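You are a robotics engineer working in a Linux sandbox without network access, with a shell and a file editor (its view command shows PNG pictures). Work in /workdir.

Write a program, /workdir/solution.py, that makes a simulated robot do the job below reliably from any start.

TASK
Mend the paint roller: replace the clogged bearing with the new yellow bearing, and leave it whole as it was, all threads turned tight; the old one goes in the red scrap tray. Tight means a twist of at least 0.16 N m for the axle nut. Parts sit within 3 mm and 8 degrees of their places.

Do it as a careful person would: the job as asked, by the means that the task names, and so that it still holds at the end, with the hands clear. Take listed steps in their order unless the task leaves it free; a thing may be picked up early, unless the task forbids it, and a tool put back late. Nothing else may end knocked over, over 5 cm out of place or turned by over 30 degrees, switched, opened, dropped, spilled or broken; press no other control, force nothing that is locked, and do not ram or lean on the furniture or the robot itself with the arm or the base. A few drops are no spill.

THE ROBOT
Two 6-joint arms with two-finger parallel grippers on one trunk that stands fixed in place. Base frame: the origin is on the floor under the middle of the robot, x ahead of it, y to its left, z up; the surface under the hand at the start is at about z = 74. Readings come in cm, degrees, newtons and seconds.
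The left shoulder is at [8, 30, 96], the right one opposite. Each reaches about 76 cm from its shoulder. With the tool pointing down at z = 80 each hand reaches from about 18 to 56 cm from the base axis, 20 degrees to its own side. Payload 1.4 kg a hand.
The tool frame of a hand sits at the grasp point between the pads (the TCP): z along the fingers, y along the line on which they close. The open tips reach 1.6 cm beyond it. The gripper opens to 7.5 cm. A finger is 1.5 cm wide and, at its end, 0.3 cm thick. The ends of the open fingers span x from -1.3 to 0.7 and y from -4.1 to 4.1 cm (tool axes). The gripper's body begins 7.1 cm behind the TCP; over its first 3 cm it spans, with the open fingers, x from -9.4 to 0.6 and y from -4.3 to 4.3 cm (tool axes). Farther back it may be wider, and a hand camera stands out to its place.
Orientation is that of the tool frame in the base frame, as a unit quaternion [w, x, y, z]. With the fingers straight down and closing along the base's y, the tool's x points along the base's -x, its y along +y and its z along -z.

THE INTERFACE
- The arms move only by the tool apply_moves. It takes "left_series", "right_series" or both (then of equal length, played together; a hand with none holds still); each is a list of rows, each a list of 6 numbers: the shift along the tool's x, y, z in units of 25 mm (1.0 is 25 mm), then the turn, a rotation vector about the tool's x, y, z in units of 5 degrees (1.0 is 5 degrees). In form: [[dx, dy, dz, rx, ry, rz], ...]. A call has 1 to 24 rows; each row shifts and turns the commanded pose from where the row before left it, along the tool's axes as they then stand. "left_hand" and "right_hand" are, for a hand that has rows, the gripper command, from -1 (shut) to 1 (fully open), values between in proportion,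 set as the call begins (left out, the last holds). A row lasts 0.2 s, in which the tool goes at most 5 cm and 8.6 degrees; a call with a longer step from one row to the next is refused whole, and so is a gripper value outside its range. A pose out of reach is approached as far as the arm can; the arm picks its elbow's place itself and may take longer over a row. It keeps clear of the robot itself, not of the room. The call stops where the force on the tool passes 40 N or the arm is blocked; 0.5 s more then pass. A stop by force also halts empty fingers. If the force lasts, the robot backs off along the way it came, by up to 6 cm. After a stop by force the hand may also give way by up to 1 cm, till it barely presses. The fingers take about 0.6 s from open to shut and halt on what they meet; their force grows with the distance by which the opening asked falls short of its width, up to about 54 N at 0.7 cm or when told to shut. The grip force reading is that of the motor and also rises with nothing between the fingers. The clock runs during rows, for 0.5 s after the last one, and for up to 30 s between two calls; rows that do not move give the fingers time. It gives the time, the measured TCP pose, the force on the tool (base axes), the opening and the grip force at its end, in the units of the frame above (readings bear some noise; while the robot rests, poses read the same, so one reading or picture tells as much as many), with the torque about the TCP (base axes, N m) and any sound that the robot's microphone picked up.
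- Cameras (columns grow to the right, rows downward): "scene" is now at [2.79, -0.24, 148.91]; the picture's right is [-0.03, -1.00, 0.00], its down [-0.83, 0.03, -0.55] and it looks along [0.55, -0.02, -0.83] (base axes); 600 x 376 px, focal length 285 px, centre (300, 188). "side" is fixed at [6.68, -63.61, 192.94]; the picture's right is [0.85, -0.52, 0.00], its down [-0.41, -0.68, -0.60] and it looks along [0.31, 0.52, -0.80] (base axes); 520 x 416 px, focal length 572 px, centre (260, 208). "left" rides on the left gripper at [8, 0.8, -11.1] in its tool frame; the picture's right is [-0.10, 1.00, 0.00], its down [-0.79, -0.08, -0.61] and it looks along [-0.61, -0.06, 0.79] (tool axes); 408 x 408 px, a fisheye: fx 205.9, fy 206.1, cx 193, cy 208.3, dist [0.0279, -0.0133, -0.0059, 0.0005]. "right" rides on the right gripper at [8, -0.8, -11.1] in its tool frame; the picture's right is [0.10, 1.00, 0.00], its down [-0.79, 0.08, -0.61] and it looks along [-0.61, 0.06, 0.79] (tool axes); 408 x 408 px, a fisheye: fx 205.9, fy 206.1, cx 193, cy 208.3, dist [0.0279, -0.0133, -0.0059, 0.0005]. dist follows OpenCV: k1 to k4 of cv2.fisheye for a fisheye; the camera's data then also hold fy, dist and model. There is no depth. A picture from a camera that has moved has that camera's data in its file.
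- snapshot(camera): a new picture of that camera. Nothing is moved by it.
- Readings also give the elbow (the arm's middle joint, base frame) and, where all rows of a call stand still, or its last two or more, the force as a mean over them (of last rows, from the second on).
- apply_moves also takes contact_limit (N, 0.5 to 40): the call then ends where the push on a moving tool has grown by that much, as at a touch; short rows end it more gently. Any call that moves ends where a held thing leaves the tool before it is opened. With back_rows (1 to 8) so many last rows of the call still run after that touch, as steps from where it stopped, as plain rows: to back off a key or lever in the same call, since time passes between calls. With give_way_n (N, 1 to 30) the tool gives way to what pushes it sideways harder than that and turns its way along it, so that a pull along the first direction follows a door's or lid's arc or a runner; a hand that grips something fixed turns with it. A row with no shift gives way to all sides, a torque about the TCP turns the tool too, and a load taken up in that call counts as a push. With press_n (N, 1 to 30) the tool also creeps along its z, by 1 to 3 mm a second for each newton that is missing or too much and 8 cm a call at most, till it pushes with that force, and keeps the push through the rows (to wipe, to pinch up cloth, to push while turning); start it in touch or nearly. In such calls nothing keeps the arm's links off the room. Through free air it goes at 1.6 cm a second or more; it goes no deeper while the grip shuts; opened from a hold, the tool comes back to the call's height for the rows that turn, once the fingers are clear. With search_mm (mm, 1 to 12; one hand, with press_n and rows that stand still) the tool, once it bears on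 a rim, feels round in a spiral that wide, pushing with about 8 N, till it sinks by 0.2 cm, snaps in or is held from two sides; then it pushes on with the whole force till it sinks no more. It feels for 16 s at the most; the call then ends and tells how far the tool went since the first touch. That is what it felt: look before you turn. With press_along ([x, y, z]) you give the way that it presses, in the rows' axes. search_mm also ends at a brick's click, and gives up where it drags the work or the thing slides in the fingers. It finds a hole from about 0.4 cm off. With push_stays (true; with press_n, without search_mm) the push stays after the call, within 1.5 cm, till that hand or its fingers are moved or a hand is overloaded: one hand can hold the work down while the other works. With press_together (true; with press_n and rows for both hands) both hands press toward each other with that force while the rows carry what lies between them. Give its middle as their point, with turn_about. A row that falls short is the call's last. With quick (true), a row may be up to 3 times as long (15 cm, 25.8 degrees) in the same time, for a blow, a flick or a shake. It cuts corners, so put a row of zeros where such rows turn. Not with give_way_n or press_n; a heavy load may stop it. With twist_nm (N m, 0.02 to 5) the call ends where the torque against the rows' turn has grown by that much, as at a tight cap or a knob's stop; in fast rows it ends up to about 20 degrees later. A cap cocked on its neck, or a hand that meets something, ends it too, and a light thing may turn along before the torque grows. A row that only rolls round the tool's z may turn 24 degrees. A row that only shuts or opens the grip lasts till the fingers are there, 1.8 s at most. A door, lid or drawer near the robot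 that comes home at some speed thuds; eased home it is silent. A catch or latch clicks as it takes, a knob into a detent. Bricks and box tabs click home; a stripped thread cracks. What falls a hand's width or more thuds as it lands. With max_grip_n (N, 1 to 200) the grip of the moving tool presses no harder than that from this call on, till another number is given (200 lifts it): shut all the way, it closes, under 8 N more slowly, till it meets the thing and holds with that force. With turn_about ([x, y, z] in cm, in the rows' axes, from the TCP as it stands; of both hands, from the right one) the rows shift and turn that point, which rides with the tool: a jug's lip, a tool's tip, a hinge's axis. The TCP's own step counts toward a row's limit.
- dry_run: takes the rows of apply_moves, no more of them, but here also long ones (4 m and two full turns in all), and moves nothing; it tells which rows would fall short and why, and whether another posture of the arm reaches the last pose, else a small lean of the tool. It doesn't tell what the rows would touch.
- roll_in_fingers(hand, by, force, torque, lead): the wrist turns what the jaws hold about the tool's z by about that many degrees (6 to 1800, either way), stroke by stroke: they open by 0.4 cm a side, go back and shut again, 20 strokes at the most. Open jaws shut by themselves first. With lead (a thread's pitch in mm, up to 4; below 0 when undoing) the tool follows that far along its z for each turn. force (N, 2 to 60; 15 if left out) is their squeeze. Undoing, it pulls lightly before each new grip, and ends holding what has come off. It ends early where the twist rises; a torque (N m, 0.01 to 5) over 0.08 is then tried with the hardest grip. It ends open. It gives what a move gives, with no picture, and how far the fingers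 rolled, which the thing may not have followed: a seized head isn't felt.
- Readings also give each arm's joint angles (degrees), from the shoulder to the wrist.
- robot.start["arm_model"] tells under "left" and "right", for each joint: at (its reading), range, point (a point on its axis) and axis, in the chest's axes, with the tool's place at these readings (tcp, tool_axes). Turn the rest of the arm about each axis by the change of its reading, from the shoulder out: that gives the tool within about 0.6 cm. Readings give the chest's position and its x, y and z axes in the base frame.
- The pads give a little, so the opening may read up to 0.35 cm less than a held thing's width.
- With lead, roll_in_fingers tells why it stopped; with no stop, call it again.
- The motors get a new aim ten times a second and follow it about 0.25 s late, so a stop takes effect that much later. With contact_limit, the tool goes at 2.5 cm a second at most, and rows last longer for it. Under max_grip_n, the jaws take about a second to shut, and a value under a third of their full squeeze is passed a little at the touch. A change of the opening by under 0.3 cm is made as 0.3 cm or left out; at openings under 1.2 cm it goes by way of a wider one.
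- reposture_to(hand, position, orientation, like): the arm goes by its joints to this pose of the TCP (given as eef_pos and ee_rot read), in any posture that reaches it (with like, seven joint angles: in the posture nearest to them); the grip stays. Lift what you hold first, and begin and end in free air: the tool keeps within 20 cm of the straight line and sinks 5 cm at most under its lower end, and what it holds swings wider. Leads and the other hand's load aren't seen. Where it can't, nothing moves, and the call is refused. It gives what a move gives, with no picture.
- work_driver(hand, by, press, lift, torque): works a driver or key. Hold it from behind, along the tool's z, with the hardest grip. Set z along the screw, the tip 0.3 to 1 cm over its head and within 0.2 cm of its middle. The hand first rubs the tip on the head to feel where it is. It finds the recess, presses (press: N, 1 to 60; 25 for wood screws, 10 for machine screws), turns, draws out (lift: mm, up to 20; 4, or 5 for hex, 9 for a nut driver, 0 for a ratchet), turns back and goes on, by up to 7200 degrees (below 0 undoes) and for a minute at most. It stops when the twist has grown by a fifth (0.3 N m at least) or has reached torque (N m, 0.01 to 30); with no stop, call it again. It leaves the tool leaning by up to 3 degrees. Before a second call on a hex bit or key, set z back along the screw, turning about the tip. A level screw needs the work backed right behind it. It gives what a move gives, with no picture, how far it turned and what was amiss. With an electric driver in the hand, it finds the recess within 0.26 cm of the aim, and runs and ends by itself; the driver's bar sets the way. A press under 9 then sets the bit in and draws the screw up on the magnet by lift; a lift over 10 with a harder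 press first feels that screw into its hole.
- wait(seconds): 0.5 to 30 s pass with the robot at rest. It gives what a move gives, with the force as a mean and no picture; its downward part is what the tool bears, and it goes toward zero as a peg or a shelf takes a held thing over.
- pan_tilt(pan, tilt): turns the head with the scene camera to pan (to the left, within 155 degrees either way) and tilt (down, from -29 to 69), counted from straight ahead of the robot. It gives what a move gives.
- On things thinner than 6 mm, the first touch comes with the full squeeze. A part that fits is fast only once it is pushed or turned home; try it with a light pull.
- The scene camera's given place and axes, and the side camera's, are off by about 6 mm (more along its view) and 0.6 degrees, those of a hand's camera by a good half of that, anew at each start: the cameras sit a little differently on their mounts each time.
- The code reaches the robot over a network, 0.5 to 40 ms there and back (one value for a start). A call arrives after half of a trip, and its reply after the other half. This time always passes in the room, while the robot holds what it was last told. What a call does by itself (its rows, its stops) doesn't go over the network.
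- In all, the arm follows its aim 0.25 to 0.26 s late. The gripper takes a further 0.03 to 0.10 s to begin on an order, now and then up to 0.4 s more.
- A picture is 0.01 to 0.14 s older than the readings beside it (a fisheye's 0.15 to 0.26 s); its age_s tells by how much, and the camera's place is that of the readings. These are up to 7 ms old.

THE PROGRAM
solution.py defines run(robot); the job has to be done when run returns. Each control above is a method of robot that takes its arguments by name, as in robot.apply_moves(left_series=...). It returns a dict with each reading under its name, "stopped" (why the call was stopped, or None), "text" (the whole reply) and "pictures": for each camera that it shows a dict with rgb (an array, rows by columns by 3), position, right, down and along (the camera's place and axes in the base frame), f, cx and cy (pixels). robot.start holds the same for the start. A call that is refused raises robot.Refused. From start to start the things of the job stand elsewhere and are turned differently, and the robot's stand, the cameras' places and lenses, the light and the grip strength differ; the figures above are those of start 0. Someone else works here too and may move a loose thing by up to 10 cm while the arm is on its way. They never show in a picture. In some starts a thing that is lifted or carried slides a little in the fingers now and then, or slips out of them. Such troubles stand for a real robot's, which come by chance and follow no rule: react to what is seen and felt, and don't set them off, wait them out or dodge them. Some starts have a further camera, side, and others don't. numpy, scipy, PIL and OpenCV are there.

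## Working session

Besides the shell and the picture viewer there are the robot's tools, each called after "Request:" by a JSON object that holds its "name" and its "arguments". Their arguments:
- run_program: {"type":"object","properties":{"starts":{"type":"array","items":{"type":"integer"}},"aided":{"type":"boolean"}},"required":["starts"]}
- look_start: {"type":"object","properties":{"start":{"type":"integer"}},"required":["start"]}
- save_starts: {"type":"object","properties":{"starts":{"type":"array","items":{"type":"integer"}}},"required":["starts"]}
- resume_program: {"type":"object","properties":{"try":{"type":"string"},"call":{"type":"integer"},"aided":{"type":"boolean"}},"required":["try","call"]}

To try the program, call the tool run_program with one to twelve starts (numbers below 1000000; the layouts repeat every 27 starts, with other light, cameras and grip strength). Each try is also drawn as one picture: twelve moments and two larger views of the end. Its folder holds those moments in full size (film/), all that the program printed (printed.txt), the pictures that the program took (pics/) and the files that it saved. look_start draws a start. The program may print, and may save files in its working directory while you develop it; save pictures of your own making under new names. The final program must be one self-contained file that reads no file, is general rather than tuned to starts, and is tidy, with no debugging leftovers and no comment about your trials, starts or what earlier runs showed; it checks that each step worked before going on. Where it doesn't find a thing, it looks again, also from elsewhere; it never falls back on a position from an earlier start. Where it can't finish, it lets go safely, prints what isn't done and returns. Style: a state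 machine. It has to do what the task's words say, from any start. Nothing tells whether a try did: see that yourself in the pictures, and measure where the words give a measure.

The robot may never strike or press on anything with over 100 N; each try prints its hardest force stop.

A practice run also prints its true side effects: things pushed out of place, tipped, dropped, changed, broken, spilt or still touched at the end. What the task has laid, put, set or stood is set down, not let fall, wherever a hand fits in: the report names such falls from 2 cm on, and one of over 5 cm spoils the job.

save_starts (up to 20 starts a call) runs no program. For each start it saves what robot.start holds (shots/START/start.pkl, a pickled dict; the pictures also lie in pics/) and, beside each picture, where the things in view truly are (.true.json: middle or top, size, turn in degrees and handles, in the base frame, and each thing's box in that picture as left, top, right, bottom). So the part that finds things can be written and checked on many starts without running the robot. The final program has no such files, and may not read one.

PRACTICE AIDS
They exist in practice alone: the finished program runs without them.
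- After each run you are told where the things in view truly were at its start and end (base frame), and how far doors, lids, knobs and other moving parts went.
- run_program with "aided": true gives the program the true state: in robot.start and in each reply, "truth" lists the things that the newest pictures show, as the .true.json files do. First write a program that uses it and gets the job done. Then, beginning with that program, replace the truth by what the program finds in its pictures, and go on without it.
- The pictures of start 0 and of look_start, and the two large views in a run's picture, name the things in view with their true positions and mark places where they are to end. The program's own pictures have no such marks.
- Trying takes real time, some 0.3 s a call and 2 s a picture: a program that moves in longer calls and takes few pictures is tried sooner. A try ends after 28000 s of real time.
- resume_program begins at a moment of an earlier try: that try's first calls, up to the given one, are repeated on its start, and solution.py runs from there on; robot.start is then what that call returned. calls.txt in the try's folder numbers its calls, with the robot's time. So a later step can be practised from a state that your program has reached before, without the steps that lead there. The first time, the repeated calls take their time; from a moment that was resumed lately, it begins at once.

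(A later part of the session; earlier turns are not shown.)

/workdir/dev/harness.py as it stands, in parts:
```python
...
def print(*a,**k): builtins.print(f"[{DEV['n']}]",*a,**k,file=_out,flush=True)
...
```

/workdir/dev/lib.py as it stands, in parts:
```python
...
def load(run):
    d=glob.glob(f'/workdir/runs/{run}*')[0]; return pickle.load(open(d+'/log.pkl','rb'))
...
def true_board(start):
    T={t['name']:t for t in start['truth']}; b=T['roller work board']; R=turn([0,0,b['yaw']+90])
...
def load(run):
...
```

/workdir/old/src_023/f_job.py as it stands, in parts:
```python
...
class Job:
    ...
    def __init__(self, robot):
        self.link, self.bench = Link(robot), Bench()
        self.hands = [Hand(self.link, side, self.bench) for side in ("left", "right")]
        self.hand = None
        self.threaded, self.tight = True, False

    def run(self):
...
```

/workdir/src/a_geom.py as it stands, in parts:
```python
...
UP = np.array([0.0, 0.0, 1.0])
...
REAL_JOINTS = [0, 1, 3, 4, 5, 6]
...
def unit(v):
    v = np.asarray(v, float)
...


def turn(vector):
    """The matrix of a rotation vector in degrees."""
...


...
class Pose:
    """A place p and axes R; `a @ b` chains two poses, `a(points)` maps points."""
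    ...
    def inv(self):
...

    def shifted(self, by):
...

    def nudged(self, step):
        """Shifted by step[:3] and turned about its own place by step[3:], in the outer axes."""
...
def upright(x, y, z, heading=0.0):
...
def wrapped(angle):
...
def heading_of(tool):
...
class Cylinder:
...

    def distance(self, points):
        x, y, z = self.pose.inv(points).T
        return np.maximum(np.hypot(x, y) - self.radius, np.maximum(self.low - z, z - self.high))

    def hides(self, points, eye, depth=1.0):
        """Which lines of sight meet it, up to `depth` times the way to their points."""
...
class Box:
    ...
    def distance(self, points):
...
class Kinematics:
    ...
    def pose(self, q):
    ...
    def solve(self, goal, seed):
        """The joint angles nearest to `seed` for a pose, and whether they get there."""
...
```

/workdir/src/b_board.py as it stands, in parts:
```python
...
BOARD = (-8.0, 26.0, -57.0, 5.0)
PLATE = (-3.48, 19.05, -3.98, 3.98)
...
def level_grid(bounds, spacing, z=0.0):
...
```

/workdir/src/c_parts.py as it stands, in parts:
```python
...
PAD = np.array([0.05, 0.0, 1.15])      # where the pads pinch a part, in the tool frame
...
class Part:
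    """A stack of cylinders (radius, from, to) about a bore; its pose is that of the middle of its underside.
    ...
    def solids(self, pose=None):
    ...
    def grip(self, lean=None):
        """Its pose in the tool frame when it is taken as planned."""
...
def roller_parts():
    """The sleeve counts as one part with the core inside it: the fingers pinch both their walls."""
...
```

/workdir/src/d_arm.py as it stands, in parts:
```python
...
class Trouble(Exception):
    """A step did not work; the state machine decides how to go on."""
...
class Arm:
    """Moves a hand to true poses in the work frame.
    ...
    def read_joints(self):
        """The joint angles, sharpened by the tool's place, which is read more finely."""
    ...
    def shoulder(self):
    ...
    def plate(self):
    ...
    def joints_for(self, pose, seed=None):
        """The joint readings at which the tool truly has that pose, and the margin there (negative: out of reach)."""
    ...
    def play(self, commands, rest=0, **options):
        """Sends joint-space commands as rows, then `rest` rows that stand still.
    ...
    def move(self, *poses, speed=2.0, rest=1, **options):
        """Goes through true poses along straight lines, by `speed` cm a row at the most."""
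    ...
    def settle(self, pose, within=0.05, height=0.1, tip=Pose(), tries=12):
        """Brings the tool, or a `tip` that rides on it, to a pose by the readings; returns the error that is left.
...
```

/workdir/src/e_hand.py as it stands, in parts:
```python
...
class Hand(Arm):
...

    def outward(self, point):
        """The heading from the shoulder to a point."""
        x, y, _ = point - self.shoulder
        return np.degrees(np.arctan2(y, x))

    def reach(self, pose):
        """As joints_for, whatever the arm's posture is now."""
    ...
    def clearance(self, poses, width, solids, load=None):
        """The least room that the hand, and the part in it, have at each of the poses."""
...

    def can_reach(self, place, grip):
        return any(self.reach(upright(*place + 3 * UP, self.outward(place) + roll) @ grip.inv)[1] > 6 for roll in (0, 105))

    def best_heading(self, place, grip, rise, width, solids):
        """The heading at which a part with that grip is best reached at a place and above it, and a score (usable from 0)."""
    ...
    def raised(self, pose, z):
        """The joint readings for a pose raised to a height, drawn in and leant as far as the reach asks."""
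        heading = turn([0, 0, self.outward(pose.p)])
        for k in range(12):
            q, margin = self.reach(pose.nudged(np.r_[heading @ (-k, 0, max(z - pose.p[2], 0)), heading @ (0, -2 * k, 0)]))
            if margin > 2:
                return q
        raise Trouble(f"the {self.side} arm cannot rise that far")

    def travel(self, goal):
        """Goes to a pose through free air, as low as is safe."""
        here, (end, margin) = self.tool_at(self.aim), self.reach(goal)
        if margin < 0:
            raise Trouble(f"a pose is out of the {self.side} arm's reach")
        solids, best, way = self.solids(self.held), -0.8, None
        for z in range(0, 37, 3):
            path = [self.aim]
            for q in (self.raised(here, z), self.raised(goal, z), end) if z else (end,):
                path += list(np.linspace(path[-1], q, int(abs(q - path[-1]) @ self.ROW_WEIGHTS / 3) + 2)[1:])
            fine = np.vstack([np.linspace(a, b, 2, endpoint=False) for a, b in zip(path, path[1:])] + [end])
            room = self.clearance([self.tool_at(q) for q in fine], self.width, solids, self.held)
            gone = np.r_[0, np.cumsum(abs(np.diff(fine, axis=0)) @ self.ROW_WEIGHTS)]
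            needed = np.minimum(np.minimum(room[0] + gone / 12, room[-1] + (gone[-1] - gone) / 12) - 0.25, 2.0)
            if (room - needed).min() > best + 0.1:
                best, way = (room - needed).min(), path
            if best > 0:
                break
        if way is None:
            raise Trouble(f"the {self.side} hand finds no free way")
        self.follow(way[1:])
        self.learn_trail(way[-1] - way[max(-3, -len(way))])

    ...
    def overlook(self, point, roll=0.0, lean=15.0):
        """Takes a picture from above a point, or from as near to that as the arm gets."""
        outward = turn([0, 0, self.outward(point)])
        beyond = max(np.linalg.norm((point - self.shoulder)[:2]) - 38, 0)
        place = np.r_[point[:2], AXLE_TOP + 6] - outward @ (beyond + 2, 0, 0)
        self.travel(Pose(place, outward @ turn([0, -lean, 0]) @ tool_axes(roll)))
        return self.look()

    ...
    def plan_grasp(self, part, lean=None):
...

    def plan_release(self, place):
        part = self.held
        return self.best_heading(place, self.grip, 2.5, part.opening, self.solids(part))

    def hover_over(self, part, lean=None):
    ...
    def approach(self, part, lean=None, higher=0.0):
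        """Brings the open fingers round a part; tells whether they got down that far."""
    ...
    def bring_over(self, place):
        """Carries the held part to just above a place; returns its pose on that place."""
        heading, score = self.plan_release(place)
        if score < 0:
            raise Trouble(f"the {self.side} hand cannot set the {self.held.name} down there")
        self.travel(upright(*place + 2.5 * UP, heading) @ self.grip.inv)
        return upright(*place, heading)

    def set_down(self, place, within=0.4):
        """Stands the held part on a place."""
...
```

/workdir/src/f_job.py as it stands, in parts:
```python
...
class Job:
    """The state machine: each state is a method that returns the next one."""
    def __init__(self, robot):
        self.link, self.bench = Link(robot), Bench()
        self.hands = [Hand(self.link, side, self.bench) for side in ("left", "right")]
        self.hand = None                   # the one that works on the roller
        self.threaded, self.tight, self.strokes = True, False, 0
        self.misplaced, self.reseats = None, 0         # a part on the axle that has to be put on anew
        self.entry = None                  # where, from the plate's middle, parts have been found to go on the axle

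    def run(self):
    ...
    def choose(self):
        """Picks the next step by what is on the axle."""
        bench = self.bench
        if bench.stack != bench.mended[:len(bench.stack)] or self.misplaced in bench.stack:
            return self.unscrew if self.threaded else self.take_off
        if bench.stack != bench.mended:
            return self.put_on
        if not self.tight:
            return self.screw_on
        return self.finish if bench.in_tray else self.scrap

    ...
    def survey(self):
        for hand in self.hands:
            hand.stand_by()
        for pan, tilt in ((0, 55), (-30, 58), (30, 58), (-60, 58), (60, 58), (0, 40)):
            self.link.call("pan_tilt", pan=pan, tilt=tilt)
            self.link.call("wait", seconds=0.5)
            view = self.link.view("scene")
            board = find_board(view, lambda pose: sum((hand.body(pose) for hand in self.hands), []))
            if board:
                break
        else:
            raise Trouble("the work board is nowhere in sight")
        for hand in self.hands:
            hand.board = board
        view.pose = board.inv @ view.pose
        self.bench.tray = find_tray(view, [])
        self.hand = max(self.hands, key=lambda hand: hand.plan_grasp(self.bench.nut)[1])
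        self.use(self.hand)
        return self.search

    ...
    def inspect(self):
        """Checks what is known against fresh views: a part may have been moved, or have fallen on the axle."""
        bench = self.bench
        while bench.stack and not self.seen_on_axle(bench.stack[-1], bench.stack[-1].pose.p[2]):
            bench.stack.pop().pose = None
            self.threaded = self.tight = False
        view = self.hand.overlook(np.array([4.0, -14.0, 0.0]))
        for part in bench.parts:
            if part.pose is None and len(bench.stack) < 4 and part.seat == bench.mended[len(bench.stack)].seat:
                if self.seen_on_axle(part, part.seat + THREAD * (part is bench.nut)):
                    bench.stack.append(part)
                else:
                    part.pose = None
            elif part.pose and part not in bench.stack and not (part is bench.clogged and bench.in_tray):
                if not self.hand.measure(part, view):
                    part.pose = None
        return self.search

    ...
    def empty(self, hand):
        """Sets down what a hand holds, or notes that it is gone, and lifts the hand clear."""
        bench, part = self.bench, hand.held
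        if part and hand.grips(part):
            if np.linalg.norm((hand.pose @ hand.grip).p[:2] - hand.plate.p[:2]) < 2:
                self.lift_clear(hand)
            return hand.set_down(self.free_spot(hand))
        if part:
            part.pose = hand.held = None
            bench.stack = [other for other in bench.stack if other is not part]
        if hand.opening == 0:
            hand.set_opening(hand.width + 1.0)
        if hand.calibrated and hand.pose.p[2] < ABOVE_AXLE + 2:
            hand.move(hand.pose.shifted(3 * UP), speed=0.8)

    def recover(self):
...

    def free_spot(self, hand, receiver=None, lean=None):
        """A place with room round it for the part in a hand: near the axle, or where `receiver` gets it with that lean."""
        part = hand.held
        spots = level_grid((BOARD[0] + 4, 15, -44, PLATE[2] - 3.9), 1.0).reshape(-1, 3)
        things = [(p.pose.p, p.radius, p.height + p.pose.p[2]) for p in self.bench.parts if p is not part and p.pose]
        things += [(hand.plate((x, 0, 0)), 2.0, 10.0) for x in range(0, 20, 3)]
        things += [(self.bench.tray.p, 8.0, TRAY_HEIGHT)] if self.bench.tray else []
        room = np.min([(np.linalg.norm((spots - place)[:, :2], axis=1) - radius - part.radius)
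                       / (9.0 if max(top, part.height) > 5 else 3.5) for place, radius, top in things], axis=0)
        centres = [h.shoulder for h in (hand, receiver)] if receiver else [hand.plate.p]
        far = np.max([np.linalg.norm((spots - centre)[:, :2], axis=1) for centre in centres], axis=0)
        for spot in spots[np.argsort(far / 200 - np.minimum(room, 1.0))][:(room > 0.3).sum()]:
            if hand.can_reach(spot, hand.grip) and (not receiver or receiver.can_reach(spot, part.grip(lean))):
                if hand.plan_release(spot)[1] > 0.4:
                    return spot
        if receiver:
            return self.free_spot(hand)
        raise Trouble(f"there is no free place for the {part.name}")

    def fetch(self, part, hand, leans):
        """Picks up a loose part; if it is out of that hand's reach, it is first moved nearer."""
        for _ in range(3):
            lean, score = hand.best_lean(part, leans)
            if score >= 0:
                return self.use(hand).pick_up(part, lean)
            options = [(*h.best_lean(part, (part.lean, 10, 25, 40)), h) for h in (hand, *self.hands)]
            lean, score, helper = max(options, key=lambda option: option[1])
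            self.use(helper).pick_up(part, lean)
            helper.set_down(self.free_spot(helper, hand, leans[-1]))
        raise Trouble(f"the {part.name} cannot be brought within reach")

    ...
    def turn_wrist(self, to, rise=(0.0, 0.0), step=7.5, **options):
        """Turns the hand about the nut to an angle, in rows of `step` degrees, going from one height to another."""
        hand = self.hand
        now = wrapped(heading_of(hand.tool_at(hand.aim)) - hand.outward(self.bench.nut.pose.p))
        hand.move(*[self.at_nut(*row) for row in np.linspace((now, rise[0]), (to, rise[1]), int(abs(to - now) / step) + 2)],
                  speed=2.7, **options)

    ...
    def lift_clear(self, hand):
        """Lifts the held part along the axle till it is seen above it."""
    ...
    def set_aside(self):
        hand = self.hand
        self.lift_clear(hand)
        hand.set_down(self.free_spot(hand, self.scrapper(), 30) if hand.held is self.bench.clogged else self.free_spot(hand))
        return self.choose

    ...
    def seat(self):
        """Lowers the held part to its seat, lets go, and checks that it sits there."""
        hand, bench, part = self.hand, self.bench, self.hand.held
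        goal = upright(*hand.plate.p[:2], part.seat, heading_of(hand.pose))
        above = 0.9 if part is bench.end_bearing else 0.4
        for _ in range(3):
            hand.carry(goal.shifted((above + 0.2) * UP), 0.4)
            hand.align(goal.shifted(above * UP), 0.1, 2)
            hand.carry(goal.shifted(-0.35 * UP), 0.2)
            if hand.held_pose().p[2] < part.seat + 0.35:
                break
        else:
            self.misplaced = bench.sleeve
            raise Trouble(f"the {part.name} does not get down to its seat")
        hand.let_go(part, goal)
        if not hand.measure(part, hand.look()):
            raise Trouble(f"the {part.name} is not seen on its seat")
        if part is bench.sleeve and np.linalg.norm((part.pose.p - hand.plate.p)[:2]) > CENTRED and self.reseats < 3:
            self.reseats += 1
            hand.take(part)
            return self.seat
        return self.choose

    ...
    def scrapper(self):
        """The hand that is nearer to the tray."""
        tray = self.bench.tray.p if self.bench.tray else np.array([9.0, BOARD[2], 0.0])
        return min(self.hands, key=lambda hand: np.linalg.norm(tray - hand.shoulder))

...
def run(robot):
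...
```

```bash
cd /workdir && python3 - <<'E'
def sub(path, pairs):
    s=open(path).read()
    for a,b in pairs:
        assert s.count(a)==1,(path,a,s.count(a))
        s=s.replace(a,b)
    open(path,'w').write(s)
sub('src/f_job.py',[
('return self.unscrew if self.threaded else self.take_off','return self.unscrew if bench.stack[-1] is bench.nut else self.take_off'),
('            self.threaded = self.tight = False\n','            self.tight = False\n'),
('''                    bench.stack.append(part)
                else:''','''                    bench.stack.append(part)
                    self.threaded = part is bench.nut
                else:'''),
('            self.misplaced = bench.sleeve\n','            self.misplaced = bench.sleeve if part is bench.end_bearing else None\n'),
('''            hand.move(hand.pose.shifted(3 * UP), speed=0.8)
''','''            with suppress(Trouble):
                hand.move(hand.pose.shifted(3 * UP), speed=0.8)
'''),
('        self.tight = False\n        hand.approach(nut)','        self.threaded, self.tight = True, False\n        hand.approach(nut)'),
])
E
cat > dev/mock.py <<'E'
# mock.py START [fault ...]: runs the job's logic on ideal kinematics with a toy world (no pictures)
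import sys,time,traceback
exec(open('/workdir/dev/lib.py').read())
def mock(n,faults=(),verbose=False):
    S=pickle.load(open(f'/workdir/shots/{n}/start.pkl','rb'))
    T={t['name']:t for f in sorted(glob.glob(f'/workdir/shots/{n}/pics/*.true.json')) for t in json.load(open(f))['things']}
    B=true_board({'truth':list(T.values())})
    W={p.name:upright(0,0,p.seat) for p in roller_parts()}; PT={p.name:p for p in roller_parts()}
    W['new bearing']=upright(*B.inv(T['new yellow bearing']['centre'])[:2],0) if 'new yellow bearing' in T else upright(2,-21,0)
    class R:
        start=S; n=0; reply=dict(S); held={}; nut=0.0; on=True; lifts=0
        class Refused(Exception): pass
        K={s:Kinematics(S,s) for s in('left','right')}
        q={s:np.array(S[s+'_joint angles'])[REAL_JOINTS] for s in K}; c=dict(q); cmd={}
        def wait(s,**k): return s.reply
        pan_tilt=wait
        def snapshot(s,camera): return dict(pictures=S['pictures'])
        def apply_moves(s,**k):
            s.n+=1; side='left' if 'left_series' in k else 'right'; K=s.K[side]; r=s.reply=dict(s.reply); r['stopped']=None
            tool=B.inv@K.pose(s.q[side]); g=k.get(side+'_hand')
            if g is not None:
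                if g>-1:
                    r[side+'_width']=(g+1)*3.75
                    if side in s.held:
                        nm,_=s.held.pop(side); p=W[nm].p
                        z=(14+min(s.nut,.87) if nm=='nut' else PT[nm].seat) if np.hypot(*p[:2])<.6 else .4 if p[1]<-46 else 0
                        if p[2]-z>.8: print('  FELL',nm,p)
                        W[nm]=upright(*p[:2],z)
                elif side not in s.held:
                    r[side+'_width']=0.0
                    for nm,p in W.items():
                        d=tool(PAD)-p.p
                        if abs(np.hypot(*d[:2])-PT[nm].wall)<.8 and abs(d[2]-PT[nm].pinch)<.45: s.held[side]=(nm,tool.inv@p); r[side+'_width']=PT[nm].width
            r[side+'_ft_torque']=[0,0,0]
            for row in k[side+'_series']:
                assert np.linalg.norm(row[:3])<=2.001 and np.linalg.norm(row[3:])<=8.6/5+1e-3
                s.cmd[side]=s.cmd.get(side,K.pose(s.q[side]))@Pose(np.array(row[:3])*2.5,turn(np.array(row[3:])*5))
                s.c[side]=K.solve(s.cmd[side],s.c[side])[0]; f=Arm.FRICTION*.8; s.q[side]=np.clip(s.q[side],s.c[side]-f,s.c[side]+f)
                new=B.inv@K.pose(s.q[side])
                if side in s.held:
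                    nm,g=s.held[side]; was=W[nm].p[2]; W[nm]=new@g
                    if nm=='nut' and np.hypot(*W[nm].p[:2])<.6 and W[nm].p[2]<15.8:
                        s.nut=min(s.nut+wrapped(heading_of(new)-heading_of(tool))*.15/360,.9)
                        if s.nut<.86: W[nm]=upright(0,0,14+max(s.nut,0))
                        if s.nut<0:
                            r[side+'_ft_torque']=[0,0,-s.nut*50]
                            if 'twist_nm' in k and -s.nut*50>.2: r['stopped']='torque grew'; s.cmd.pop(side); break
                    if was<PT[nm].seat*(np.hypot(*W[nm].p[:2])<1)+1.2<=W[nm].p[2]:
                        s.lifts+=1
                        if f'drop{s.lifts}' in faults:
                            s.held.pop(side); p=W[nm].p; r[side+'_width']=0.0; r['stopped']='held thing left'; s.cmd.pop(side)
                            W[nm]=upright(0,0,14.87 if nm=='nut' else PT[nm].seat) if np.hypot(*p[:2])<1 else upright(p[0]+1,p[1]-1,0); break
                tool=new
            P=K.pose(s.q[side]); x,y,z,w=Rotation.from_matrix(P.R).as_quat(); a=np.zeros(7); a[REAL_JOINTS]=s.q[side]
            r[side+'_eef_pos']=P.p; r[side+'_ee_rot']=[w,x,y,z]; r[side+'_joint angles']=a
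            return r
    class V: pass
    def take_view(self,solids):
        v=V(); v.tool=self.pose; v.pose=v.tool@self.mount; v.agreement=.9; return v
    def fit(self,view,guess,spread,solids=(),pivot=0):
        t=W[self.name]; ok=np.linalg.norm(t.p-guess.p)<.5+3*max(spread[:3]); return (Pose(t.p,turn(np.cross(guess.R[:,2],t.R[:,2])*57.3)@guess.R) if ok else guess),.9*ok,.9*ok
    Arm.take_view=take_view; Arm.calibrate_mount=lambda s:True; Part.fit=fit; Part.likely_places=lambda s,v,so:[W[s.name].p]
    G=globals(); G['find_board']=lambda *a:B; G['find_tray']=lambda *a:upright(8,-51.5,0); Job.tray_is_there=lambda s,h:True
    r=R(); job=Job(r); log=[]
    for name in('set_down','approach'):
        for h in job.hands:
            def wrap(f=getattr(h,name),name=name,h=h):
                def g(*a,**k):
                    if name=='set_down': log.append(f'{h.side[0]}:{h.held.name[:3]}>{a[0][0]:.0f},{a[0][1]:.0f}')
                    elif f'move_{a[0].name[:3]}' in faults and a[0] not in job.bench.stack: faults.remove(f'move_{a[0].name[:3]}'); W[a[0].name]=W[a[0].name].shifted([5,-6,0])
                    return f(*a,**k)
                return g
            setattr(h,name,wrap())
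    t=time.time()
    try: job.run()
    except Exception: traceback.print_exc()
    print(n,job.hand.side,r.n,'calls %.0fs'%(time.time()-t),' '.join(log),'|',' '.join('%.1f'%p.p[2] for p in W.values()))
for a in sys.argv[1].split(','): mock(int(a),list(sys.argv[2:]))
E
python3 dev/mock.py 0 2>&1 | tail
```

```text
Trouble: the left hand cannot get at the nut.
Trouble: the left hand cannot get at the nut.
Trouble: the left hand cannot get at the nut.
Trouble: the left hand cannot get at the nut.
Trouble: the left hand cannot get at the nut.
Trouble: the left hand cannot get at the nut.
Trouble: the left hand cannot get at the nut.
Trouble: the left hand cannot get at the nut.
Not done: the nut is not on the axle; the nut is not tightened; the clogged bearing is not in the tray
0 left 399 calls 33s l:nut>-2,-13 l:end>7,-14 l:sle>-4,-34 l:clo>-4,-19 | 0.0 3.0 3.5 12.9 0.0
```

```bash
cd /workdir && sed 's/^    t=time.time()$/    t=time.time(); globals()["JOB"]=job/' dev/mock.py > /tmp/mock_d.py && cat >> /tmp/mock_d.py <<'E'
h=JOB.hand; n=JOB.bench.nut; print([(p.name,p.pose.p) for p in JOB.bench.parts],[p.name for p in JOB.bench.stack],h.plan_grasp(n))
for roll in range(-100,101,50):
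    tool=upright(*n.pose.p,h.outward(n.pose.p)+roll)@n.grip().inv
    print(roll,tool.p,h.reach(tool)[1],h.clearance([tool],n.opening,h.solids(n)))
E
python3 /tmp/mock_d.py 0 2>&1 | uniq | tail -12
```

```text
  FELL nut [-0.62 -0.02 14.83]
Trouble: the fingers missed the nut.
Trouble: the left hand cannot get at the nut.
Not done: the nut is not on the axle; the nut is not tightened; the clogged bearing is not in the tray
0 left 399 calls 33s l:nut>-2,-13 l:end>7,-14 l:sle>-4,-34 l:clo>-4,-19 | 0.0 3.0 3.5 12.9 0.0
[('clogged bearing', array([ -3.96, -19.03,   0.  ])), ('new bearing', array([ 0.05, -0.03,  3.  ])), ('sleeve', array([ 0.06, -0.  ,  3.5 ])), ('end bearing', array([ 0.03, -0.01, 12.9 ])), ('nut', array([-0.62, -0.02,  0.8 ]))] ['new bearing', 'sleeve', 'end bearing'] (np.float64(99.05117100379489), np.float64(-1.6968555945095893))
-100 [-0.57  0.12  2.86] 19.862285073359487 [-3.39]
-50 [-0.69  0.11  2.86] 43.29122860696478 [-3.27]
0 [-0.77  0.01  2.86] 43.27908170969036 [-3.2]
50 [-0.74 -0.11  2.86] 43.29994396693644 [-3.14]
100 [-0.62 -0.17  2.86] 19.845445357799832 [-3.31]
```

```bash
cd /workdir && sed -i 's/\[:2\])<\.6/[:2])<1/g; s/W\[nm\]=upright(\*p\[:2\],z)/W[nm]=upright(*p[:2]*(z<1),z)/' dev/mock.py && (python3 dev/mock.py 0,1,2,3,4,5,6,7,8,9,10,11,12 > /tmp/ma.txt 2>&1 & python3 dev/mock.py 13,14,15,16,17,18,19,20,21,22,23,24,25,26 > /tmp/mb.txt 2>&1; wait); cat /tmp/ma.txt /tmp/mb.txt | grep -v "^Done" | uniq
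```

```text
0 left 497 calls 16s l:nut>-2,-13 l:end>7,-14 l:sle>-4,-34 l:clo>-4,-19 r:clo>8,-52 | 0.4 3.0 3.5 12.9 14.0
1 left 719 calls 24s l:nut>6,-13 l:end>0,-18 l:sle>-4,-31 l:clo>-4,-23 r:clo>8,-52 | 0.4 3.0 3.5 12.9 14.0
2 left 633 calls 23s l:nut>2,-13 l:end>-4,-18 l:sle>8,-8 l:clo>-4,-26 r:clo>8,-52 | 0.4 3.0 3.5 12.9 14.0
3 left 759 calls 32s l:nut>2,-13 l:end>-4,-11 l:sle>8,-8 l:clo>-4,-26 r:clo>8,-52 | 0.4 3.0 3.5 12.9 14.0
4 left 670 calls 21s l:nut>-2,-13 l:end>6,-13 l:sle>-4,-32 l:clo>-4,-22 r:clo>8,-52 | 0.4 3.0 3.5 12.9 14.0
5 left 521 calls 17s l:nut>2,-13 l:end>10,-14 l:sle>0,-26 l:clo>-4,-36 r:clo>8,-52 | 0.4 3.0 3.5 12.9 14.0
6 left 645 calls 15s l:nut>2,-13 l:end>10,-14 l:sle>7,-28 l:clo>-4,-37 r:clo>8,-52 | 0.4 3.0 3.5 12.9 14.0
7 left 759 calls 30s l:nut>-3,-13 l:end>1,-19 l:sle>-4,-31 l:clo>-4,-8 r:clo>8,-52 | 0.4 3.0 3.5 12.9 14.0
8 left 609 calls 16s l:nut>7,-13 l:end>2,-20 l:sle>-4,-33 l:clo>9,-26 r:clo>8,-52 | 0.4 3.0 3.5 12.9 14.0
9 left 466 calls 15s l:nut>-4,-15 l:end>11,-14 l:sle>2,-27 l:clo>-4,-40 r:clo>8,-52 | 0.4 3.0 3.5 12.9 14.0
10 left 666 calls 18s l:nut>2,-13 l:end>10,-14 l:sle>-4,-36 l:clo>8,-23 r:clo>8,-52 | 0.4 3.0 3.5 12.9 14.0
Trouble: the fingers get no good hold of the sleeve.
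11 left 774 calls 16s l:nut>9,-13 l:end>-4,-17 l:sle>7,-26 l:clo>-4,-35 r:clo>8,-52 | 0.4 3.0 3.5 12.9 14.0
Trouble: the right arm cannot rise that far.
12 right 723 calls 18s r:nut>2,-13 r:end>10,-14 r:sle>6,-28 r:clo>15,-39 r:clo>2,-14 r:clo>8,-52 | 0.4 3.0 3.5 12.9 14.0
Trouble: the right arm cannot rise that far.
13 right 516 calls 18s r:nut>-2,-13 r:end>6,-14 r:sle>8,-28 r:clo>15,-15 r:clo>2,-14 r:clo>8,-52 | 0.4 3.0 3.5 12.9 14.0
Trouble: the fingers get no good hold of the clogged bearing.
14 left 758 calls 23s l:nut>-4,-17 l:end>0,-23 l:sle>10,-8 l:clo>-4,-31 r:clo>8,-52 | 0.4 3.0 3.5 12.9 14.0
15 left 531 calls 16s l:nut>3,-13 l:end>10,-14 l:sle>1,-30 l:clo>8,-21 r:clo>8,-52 | 0.4 3.0 3.5 12.9 14.0
Trouble: there is no free place for the sleeve.
Not done: the new bearing is not on the axle; the sleeve is not on the axle; the end bearing is not on the axle; the nut is not on the axle; the nut is not tightened; the clogged bearing is not in the tray
16 left 249 calls 109s l:nut>-2,-13 l:end>4,-11 | 3.0 0.0 3.5 0.0 0.0
17 left 595 calls 18s l:nut>3,-13 l:end>11,-14 l:sle>4,-27 l:clo>-4,-39 r:clo>8,-52 | 0.4 3.0 3.5 12.9 14.0
Trouble: the fingers get no good hold of the sleeve.
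18 left 742 calls 21s l:nut>2,-13 l:end>4,-20 l:sle>-2,-34 l:clo>-4,-11 r:clo>8,-52 | 0.4 3.0 3.5 12.9 14.0
19 left 578 calls 17s l:nut>7,-13 l:end>-4,-24 l:sle>-4,-36 l:clo>5,-25 r:clo>8,-52 | 0.4 3.0 3.5 12.9 14.0
20 left 785 calls 25s l:nut>2,-13 l:end>0,-20 l:sle>-4,-32 l:clo>-1,-8 r:clo>8,-52 | 0.4 3.0 3.5 12.9 14.0
Trouble: the fingers get no good hold of the sleeve.
Trouble: there is no free place for the sleeve.
Not done: the new bearing is not on the axle; the sleeve is not on the axle; the end bearing is not on the axle; the nut is not on the axle; the nut is not tightened; the clogged bearing is not in the tray
21 left 355 calls 84s l:nut>-2,-13 l:end>-4,-20 | 3.0 0.0 3.5 0.0 0.0
22 left 568 calls 14s l:nut>5,-13 l:end>13,-14 l:sle>11,-28 l:clo>-4,-33 r:clo>8,-52 | 0.4 3.0 3.5 12.9 14.0
Trouble: the fingers get no good hold of the nut.
23 left 716 calls 19s l:nut>-2,-13 l:end>-4,-21 l:sle>9,-10 l:clo>-4,-30 r:clo>8,-52 | 0.4 3.0 3.5 12.9 14.0
24 left 803 calls 21s l:nut>-2,-13 l:end>6,-14 l:sle>-3,-35 l:clo>-4,-19 r:clo>8,-52 | 0.4 3.0 3.5 12.9 14.0
Trouble: there is no free place for the sleeve.
Not done: the new bearing is not on the axle; the sleeve is not on the axle; the end bearing is not on the axle; the nut is not on the axle; the nut is not tightened; the clogged bearing is not in the tray
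25 left 222 calls 110s l:nut>-2,-13 l:end>4,-11 | 3.0 0.0 3.5 0.0 0.0
26 left 634 calls 24s l:nut>-2,-13 l:end>-4,-20 l:sle>-4,-32 l:clo>-4,-8 r:clo>8,-52 | 0.4 3.0 3.5 12.9 14.0
```

```bash
cd /workdir && python3 - <<'E'
def sub(path, pairs):
    s=open(path).read()
    for a,b in pairs:
        assert s.count(a)==1,(path,a,s.count(a))
        s=s.replace(a,b)
    open(path,'w').write(s)
s=open('src/f_job.py').read()
a=s.index('    def free_spot('); b=s.index('    def fetch(')
s=s[:a]+'''    def room_at(self, spots, part):
        """The share that spots have of the room that a part needs; the hand needs much of it beside tall things."""
        bench = self.bench
        things = [(self.hand.plate((x, 0, 0)), 2.0, 4.0 if x and part.wall else 9.0) for x in range(0, 20, 3)]
        things += [(bench.tray.p, 8.0, 3.5)] if bench.tray else []
        for other in bench.parts:
            place = self.reserved.get(other) if other in bench.stack else other.pose and other.pose.p
            if other is not part and place is not None:
                together = {part, other} in ({bench.sleeve, bench.new}, {bench.sleeve, bench.clogged})
                things.append((place, other.radius, 9.0 if together else 3.5))
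        return np.min([(np.linalg.norm((spots - place)[:, :2], axis=1) - radius - part.radius) / gap
                       for place, radius, gap in things], axis=0)

    def free_spot(self, hand, part, receiver=None, lean=None):
        """A place with room round it for a part: near the axle, or where `receiver` gets it with that lean."""
        spots = level_grid((BOARD[0] + 4, 15, -44, PLATE[2] - 3.9), 1.0).reshape(-1, 3)
        room, grip = self.room_at(spots, part), hand.grip if hand.held else part.grip()
        centres = [h.shoulder for h in (hand, receiver)] if receiver not in (None, hand) else [hand.plate.p]
        far = np.max([np.linalg.norm((spots - centre)[:, :2], axis=1) for centre in centres], axis=0)
        for spot in spots[np.argsort(far / 60 - np.minimum(room, 1.0))][:(room > 0.3).sum()]:
            if hand.can_reach(spot, grip) and (not receiver or receiver.can_reach(spot, part.grip(lean))):
                if hand.plan_release(part, spot, grip)[1] > 0.4:
                    return spot
        if receiver:
            return self.free_spot(hand, part)
        raise Trouble(f"there is no free place for the {part.name}")

    def parking_spot(self, hand, part):
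        return self.free_spot(hand, part, *((self.scrapper(), 30) if part is self.bench.clogged else ()))

    def reserve(self):
        """Keeps places free for the two parts that are the hardest to place."""
        for part in (self.bench.clogged, self.bench.sleeve):
            self.reserved[part] = self.parking_spot(self.hand, part)
        return self.choose

'''+s[b:]
open('src/f_job.py','w').write(s)
sub('src/f_job.py',[
('hand.set_down(self.free_spot(hand, self.scrapper(), 30) if hand.held is self.bench.clogged else self.free_spot(hand))','hand.set_down(self.parking_spot(hand, hand.held))'),
('return hand.set_down(self.free_spot(hand))','return hand.set_down(self.parking_spot(hand, part))'),
('self.free_spot(helper, hand, leans[-1])','self.free_spot(helper, part, hand, leans[-1])'),
('''is nowhere in sight")
        return self.choose

    def seen_on''','''is nowhere in sight")
        return self.choose if self.reserved else self.reserve

    def seen_on'''),
('''        self.entry = None  ''','''        self.reserved = {}
        self.entry = None  '''),
])
sub('src/e_hand.py',[
('''    def plan_release(self, place):
        part = self.held
        return self.best_heading(place, self.grip, 2.5, part.opening, self.solids(part))
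''','''    def plan_release(self, part, place, grip):
        return self.best_heading(place, grip, 2.5, part.opening, self.solids(part))
'''),
('self.plan_release(place)','self.plan_release(self.held, place, self.grip)'),
('''        """The joint readings for a pose raised to a height, drawn in and leant as far as the reach asks."""
        heading = turn([0, 0, self.outward(pose.p)])
        for k in range(12):
            q, margin = self.reach(pose.nudged(np.r_[heading @ (-k, 0, max(z - pose.p[2], 0)), heading @ (0, -2 * k, 0)]))
            if margin > 2:
                return q
        raise Trouble(f"the {self.side} arm cannot rise that far")
''','''        """The joint readings for a pose raised to a height, drawn in or out and leant as far as the reach asks, or None."""
        heading = turn([0, 0, self.outward(pose.p)])
        for k in (*range(12), -2, -4, -6):
            q, margin = self.reach(pose.nudged(np.r_[heading @ (-k, 0, max(z - pose.p[2], 0)), heading @ (0, -2 * k, 0)]))
            if margin > 2:
                return q
'''),
('''            path = [self.aim]
            for q in (self.raised(here, z), self.raised(goal, z), end) if z else (end,):
''','''            path, corners = [self.aim], (self.raised(here, z), self.raised(goal, z), end) if z else (end,)
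            if any(q is None for q in corners):
                break
            for q in corners:
'''),
])
E
sed -i "s/abs(d\[2\]-PT\[nm\].pinch)<.45/abs(d[2]-PT[nm].pinch)<.55/; s/f=Arm.FRICTION\*.8/f=Arm.FRICTION*.9/" dev/mock.py
(python3 dev/mock.py 0,1,2,3,4,5,6,7,8,9,10,11,12 > /tmp/ma.txt 2>&1 & python3 dev/mock.py 13,14,15,16,17,18,19,20,21,22,23,24,25,26 > /tmp/mb.txt 2>&1; wait); cat /tmp/ma.txt /tmp/mb.txt | grep -v "^Done" | uniq | sed 's/| 0.4 3.0 3.5 12.9 14.0//; s/r:clo>8,-52//'
```

```text
Trouble: the fingers get no good hold of the end bearing.
0 left 895 calls 18s l:nut>-3,-12 l:end>4,-13 l:sle>12,-9 l:clo>-4,-26  
Trouble: the fingers get no good hold of the sleeve.
Trouble: the fingers get no good hold of the clogged bearing.
Trouble: the fingers get no good hold of the new bearing.
Not done: the new bearing is not on the axle; the sleeve is not on the axle; the end bearing is not on the axle; the nut is not on the axle; the nut is not tightened; the clogged bearing is not in the tray
1 left 1084 calls 36s l:nut>5,-15 l:end>-4,-16 l:sle>10,-8 l:clo>-4,-25 | 0.0 0.0 0.0 0.0 0.0
Trouble: the fingers get no good hold of the sleeve.
2 left 1010 calls 32s l:nut>-1,-12 l:end>1,-16 l:sle>7,-10 l:clo>-4,-23  
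Trouble: the fingers get no good hold of the clogged bearing.
Trouble: the fingers get no good hold of the sleeve.
3 left 978 calls 45s l:nut>4,-9 l:end>-1,-13 l:sle>-4,-8 l:clo>-4,-26  
4 left 718 calls 19s l:nut>-3,-12 l:end>3,-12 l:sle>10,-8 l:clo>-4,-26  
Trouble: the fingers get no good hold of the end bearing.
Trouble: the fingers get no good hold of the nut.
5 left 912 calls 18s l:nut>1,-13 l:end>5,-19 l:sle>10,-10 l:clo>-4,-23  
Trouble: the fingers get no good hold of the sleeve.
Trouble: the fingers get no good hold of the end bearing.
6 left 987 calls 19s l:nut>2,-13 l:end>6,-19 l:sle>10,-10 l:clo>-4,-28  
Trouble: the fingers get no good hold of the sleeve.
Trouble: the fingers get no good hold of the clogged bearing.
7 left 1237 calls 48s l:nut>-1,-15 l:end>2,-20 l:sle>-4,-8 l:clo>-4,-26  
8 left 742 calls 18s l:nut>7,-13 l:end>-2,-20 l:sle>14,-9 l:clo>-4,-28  
9 left 640 calls 18s l:nut>-4,-15 l:end>10,-16 l:sle>15,-9 l:clo>-4,-28  
Trouble: the fingers get no good hold of the sleeve.
10 left 1128 calls 23s l:nut>-3,-12 l:end>7,-18 l:sle>11,-9 l:clo>-4,-30  
Trouble: the fingers get no good hold of the clogged bearing.
Not done: the new bearing is not on the axle; the sleeve is not on the axle; the end bearing is not on the axle; the nut is not on the axle; the nut is not tightened; the clogged bearing is not in the tray
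11 left 1064 calls 28s l:nut>8,-13 l:end>-4,-17 l:sle>8,-23 | 3.0 0.0 0.0 0.0 0.0
Trouble: the right hand finds no free way.
12 right 768 calls 20s r:nut>-4,-11 r:end>13,-14 r:sle>15,-23 r:clo>4,-14  
Trouble: the fingers get no good hold of the sleeve.
13 right 774 calls 20s r:nut>8,-13 r:end>7,-20 r:sle>15,-9 r:clo>1,-14  
Trouble: the fingers get no good hold of the sleeve.
14 left 841 calls 37s l:nut>3,-19 l:end>-4,-8 l:sle>10,-8 l:clo>-4,-23  
15 left 682 calls 16s l:nut>3,-13 l:end>7,-19 l:sle>10,-10 l:clo>-4,-25  
Trouble: the fingers get no good hold of the sleeve.
Trouble: the fingers get no good hold of the clogged bearing.
16 left 1155 calls 40s l:nut>3,-14 l:end>1,-9 l:sle>8,-8 l:clo>-4,-14  
Trouble: the fingers get no good hold of the sleeve.
17 left 893 calls 17s l:nut>3,-13 l:end>7,-19 l:sle>10,-10 l:clo>-4,-24  
Trouble: the fingers get no good hold of the clogged bearing.
Trouble: the fingers get no good hold of the nut.
18 left 1272 calls 27s l:nut>-3,-12 l:end>4,-21 l:sle>7,-12 l:clo>-4,-28  
Trouble: the fingers get no good hold of the sleeve.
19 left 1008 calls 26s l:nut>-4,-12 l:end>4,-11 l:sle>11,-8 l:clo>-4,-28  
Trouble: the fingers get no good hold of the sleeve.
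Trouble: the fingers get no good hold of the clogged bearing.
Trouble: the fingers get no good hold of the new bearing.
20 left 1150 calls 29s l:nut>1,-13 l:end>3,-19 l:sle>9,-11 l:clo>-4,-24  
Trouble: there is no free place for the end bearing.
Not done: the new bearing is not on the axle; the end bearing is not on the axle; the nut is not on the axle; the nut is not tightened; the clogged bearing is not in the tray
21 left 196 calls 163s l:nut>0,-13 | 3.0 0.0 3.5 12.9 0.0
22 left 666 calls 15s l:nut>-3,-12 l:end>8,-17 l:sle>12,-9 l:clo>-4,-33  
23 left 685 calls 17s l:nut>-3,-12 l:end>3,-11 l:sle>10,-8 l:clo>-4,-23  
Trouble: the fingers get no good hold of the sleeve.
Trouble: the fingers get no good hold of the clogged bearing.
24 left 1003 calls 21s l:nut>-3,-12 l:end>4,-14 l:sle>11,-9 l:clo>-4,-28  
Trouble: the fingers get no good hold of the sleeve.
25 left 1005 calls 34s l:nut>3,-14 l:end>0,-9 l:sle>8,-9 l:clo>-4,-15  
Trouble: the fingers get no good hold of the sleeve.
Trouble: the fingers get no good hold of the clogged bearing.
26 left 917 calls 26s l:nut>4,-11 l:end>-1,-17 l:sle>-4,-10 l:clo>-4,-25  
```

```bash
cd /workdir && python3 - <<'E'
s=open('dev/mock.py').read()
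s=s.replace("    r=R(); job=Job(r); log=[]","""    def settle(self,pose,within=0,height=0,tip=Pose(),tries=0):
        q=self.joints_for(pose@tip.inv)[0]; r.q[self.side]=q; self.play([q]); self.aim=self.read_joints(); return np.zeros(6)
    Arm.settle=settle
    r=R(); job=Job(r); log=[]""").replace("s.c[side]=K.solve(s.cmd[side],s.c[side])[0];","s.c[side]=K.solve(s.cmd[side],s.c[side])[0];").replace("r.q[self.side]=q; self.play([q]);","self.play([q]); r.q[self.side]=q; self.play([],1);")
open('dev/mock.py','w').write(s)
E
cat > /tmp/t7.py <<'E'
exec(open('/workdir/dev/lib.py').read())
class R:
    class Refused(Exception): pass
for n in (21,16,7):
    S=pickle.load(open(f'/workdir/shots/{n}/start.pkl','rb')); r=R(); r.start=S
    T={t['name']:t for f in sorted(glob.glob(f'/workdir/shots/{n}/pics/*.true.json')) for t in json.load(open(f))['things']}
    B=true_board({'truth':list(T.values())}); job=Job(r)
    for h in job.hands: h.board=B
    b=job.bench; h=job.hands[0]; print(n,B.p,'new',B.inv(T['new yellow bearing']['centre']))
    rows={}
    for part,hh,lean in ((b.end_bearing,h,10),(b.sleeve,h,20),(b.clogged,h,-12),(b.clogged,job.hands[1],30)):
        b.stack=[p for p in b.stack]; 
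        for x in range(12,-7,-3):
            rows.setdefault(x,[]).append(''.join((lambda s:'.' if s<0 else str(min(int(s*10),9)))(hh.plan_release(part,np.array([x,y,0.]),part.grip(lean))[1]) if hh.can_reach(np.array([x,y,0.]),part.grip(lean)) else ' ' for y in range(-8,-42,-3)))
    for x in rows: print('%3d'%x,' | '.join(rows[x]))
E
python3 /tmp/t7.py
```

```text
21 [48.  18.  74.9] new [  6.1 -12.5   0.8]
 12              |              |              |     59999999
  9              |              |              |    999999999
  6 .            | 89           | 88           |  69999999999
  3 394          | 5998         | 7987         | 199999999999
  0 2998         | 69999        | .8998        | 499999999999
 -3 49999        | 8999996      | 169998       | 799999999999
 -6 999999       | 99999995     | 9999998      | 999999999999
16 [48.  18.  74.9] new [  0.  -20.5   0.8]
 12              |              |              |     59999999
  9              |              |              |    999999999
  6 .            | 89           | 88           |  69999999999
  3 394          | 5998         | 7987         | 199999999999
  0 2998         | 69999        | .8998        | 499999999999
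 -3 49999        | 8999996      | 169998       | 799999999999
 -6 999999       | 9999999      | 9999998      | 999999999999
7 [48.  23.  74.9] new [  4.2 -10.2   0.8]
 12              |              |              |       699999
  9              | 97           | 86           |     59999999
  6 .7           | 7998         | 9987         |    899999999
  3 2998         | 799997       | 499986       |   9999999999
  0 299996       | 7999999      | .799988      |  99999999999
 -3 2999998      | 89999999     | 68999998     | 799999999999
 -6 79999998     | 999999999    | 999999998    | 999999999999
```

```bash
cd /workdir && python3 - <<'E'
def sub(path, pairs):
    s=open(path).read()
    for a,b in pairs:
        assert s.count(a)==1,(path,a,s.count(a))
        s=s.replace(a,b)
    open(path,'w').write(s)
s=open('src/f_job.py').read()
a=s.index('    def free_spot('); b=s.index('    def fetch(')
s=s[:a]+'''    def spots_for(self, hand, part, grip, receiver=None, lean=None):
        """The places on the board that a hand, and a receiver with that lean, can reach; the best first."""
        spots = level_grid((BOARD[0] + 3, 15, -44, PLATE[2] - 3.9), 1.0).reshape(-1, 3)
        spots = spots[(spots[:, 0] > BOARD[0] + 1 + part.pieces[0][0]) & (hand.distance(spots) < hand.span(grip))]
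        far = np.linalg.norm(spots, axis=1)
        if receiver not in (None, hand):
            far = np.maximum(hand.distance(spots), receiver.distance(spots))
        if receiver:
            far = far + 20 * (receiver.distance(spots) > receiver.span(part.grip(lean)))
        room = self.room_at(spots, part)
        return spots[np.argsort(far / 80 - np.minimum(room, 1.0) + 9 * (room < 0.25))]

    def receiver_of(self, part):
        return (self.scrapper(), 30) if part is self.bench.clogged else ()

    def reserve(self):
        """Shares out the room on the board among the parts that will come off."""
        for part in self.bench.stack * 4:
            for spot in self.spots_for(self.hand, part, part.grip(), *self.receiver_of(part))[:1]:
                self.reserved[part] = spot
        return self.choose

    def put_aside(self, hand, *receiver):
        """Sets the held part down on the best place that the hand gets well at."""
        part = hand.held
        spots = self.spots_for(hand, part, hand.grip, *(receiver or self.receiver_of(part)))
        spots = spots[self.room_at(spots, part) > 0.15][:80]
        for least in (0.4, 0.05):
            for spot in spots:
                if hand.plan_release(part, spot, hand.grip)[1] > least:
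                    return hand.set_down(spot)
        raise Trouble(f"there is no free place for the {part.name}")

'''+s[b:]
open('src/f_job.py','w').write(s)
sub('src/f_job.py',[
('hand.set_down(self.parking_spot(hand, hand.held))','self.put_aside(hand)'),
('return hand.set_down(self.parking_spot(hand, part))','return self.put_aside(hand)'),
('helper.set_down(self.free_spot(helper, part, hand, leans[-1]))','self.put_aside(helper, hand, leans[-1])'),
('''        hand = self.hand
        self.lift_clear(hand)
        self.put_aside(hand)
''','''        self.lift_clear(self.hand)
        self.put_aside(self.hand)
'''),
('np.linalg.norm(tray - hand.shoulder)','hand.distance(tray)'),
])
sub('src/e_hand.py',[
('''    def can_reach(self, place, grip):
        return any(self.reach(upright(*place + 3 * UP, self.outward(place) + roll) @ grip.inv)[1] > 6 for roll in (0, 105))
''','''    def span(self, grip):
        """How far from its shoulder the hand gets well at a part on the board with that grip."""
        near, far, way = 30.0, 64.0, unit(-self.shoulder[:2])
        while far - near > 0.5:
            middle = (near + far) / 2
            place = np.r_[self.shoulder[:2] + middle * way, 2.5]
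            fine = any(self.reach(upright(*place, self.outward(place) + roll) @ grip.inv)[1] > 8 for roll in (0, 105, -105))
            near, far = (middle, far) if fine else (near, middle)
        return near
'''),
('''    def outward(self, point):''','''    def distance(self, points):
        """The level distance from the shoulder to points."""
        return np.linalg.norm((points - self.shoulder)[..., :2], axis=-1)

    def outward(self, point):'''),
('np.linalg.norm((point - self.shoulder)[:2])','self.distance(point)'),
])
E
(python3 dev/mock.py 0,1,2,3,4,5,6,7,8,9,10,11,12 > /tmp/ma.txt 2>&1 & python3 dev/mock.py 13,14,15,16,17,18,19,20,21,22,23,24,25,26 > /tmp/mb.txt 2>&1; wait); cat /tmp/ma.txt /tmp/mb.txt | grep -v "^Done" | uniq | sed 's/| 0.4 3.0 3.5 12.9 14.0//; s/r:clo>8,-52//; s/ calls//; s/l://g' | cut -c1-140
```

```text
0 left 468 15s nut>5,-14 end>-3,-13 sle>11,-9 clo>-4,-26  
1 left 470 17s nut>-5,-16 end>2,-18 sle>10,-8 clo>-4,-24  
2 left 466 16s nut>-5,-24 end>0,-12 sle>8,-8 clo>1,-20  
3 left 467 17s nut>-5,-24 end>4,-9 sle>-4,-8 clo>4,-16  
4 left 464 16s nut>2,-12 end>-5,-13 sle>9,-9 clo>-4,-26  
5 left 469 17s nut>8,-18 end>2,-14 sle>10,-10 clo>-4,-23  
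6 left 470 16s nut>-5,-11 end>4,-14 sle>12,-9 clo>-4,-28  
7 left 469 17s nut>-5,-16 end>2,-18 sle>-4,-8 clo>-4,-24  
8 left 471 15s nut>-5,-18 end>7,-16 sle>14,-9 clo>-4,-28  
9 left 474 16s nut>10,-13 end>-5,-15 sle>10,-24 clo>-4,-28  
10 left 468 15s nut>4,-15 end>-3,-13 sle>10,-10 clo>-4,-30  
11 left 475 18s nut>8,-13 end>-5,-16 sle>8,-23 clo>-4,-33  
Trouble: the right hand finds no free way.
12 right 476 19s r:nut>-5,-11 r:end>13,-14 r:sle>15,-23 r:clo>4,-14  
13 right 470 17s r:nut>3,-21 r:end>9,-16 r:sle>15,-9 r:clo>1,-14  
14 left 467 17s nut>-5,-15 end>2,-20 sle>10,-8 clo>-4,-26  
15 left 467 15s nut>-5,-10 end>5,-16 sle>11,-9 clo>-4,-25  
16 left 469 17s nut>2,-12 end>-5,-8 sle>8,-8 clo>-4,-15  
17 left 471 16s nut>13,-17 end>4,-17 sle>10,-10 clo>-4,-24  
18 left 468 16s nut>-5,-12 end>2,-14 sle>10,-10 clo>-4,-28  
19 left 468 16s nut>4,-11 end>-5,-11 sle>11,-9 clo>-4,-28  
20 left 465 17s nut>1,-11 end>3,-18 sle>9,-11 clo>-4,-23  
21 left 468 17s nut>3,-8 end>0,-18 sle>-4,-10 clo>-4,-26  
22 left 471 15s nut>4,-12 end>-5,-12 sle>11,-9 clo>-4,-33  
23 left 468 16s nut>2,-12 end>-5,-13 sle>10,-8 clo>-4,-23  
24 left 467 17s nut>5,-14 end>-3,-13 sle>11,-9 clo>-4,-28  
25 left 469 19s nut>2,-12 end>-5,-8 sle>8,-8 clo>-4,-15  
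26 left 467 17s nut>-2,-19 end>4,-10 sle>-4,-11 clo>-4,-26  
```

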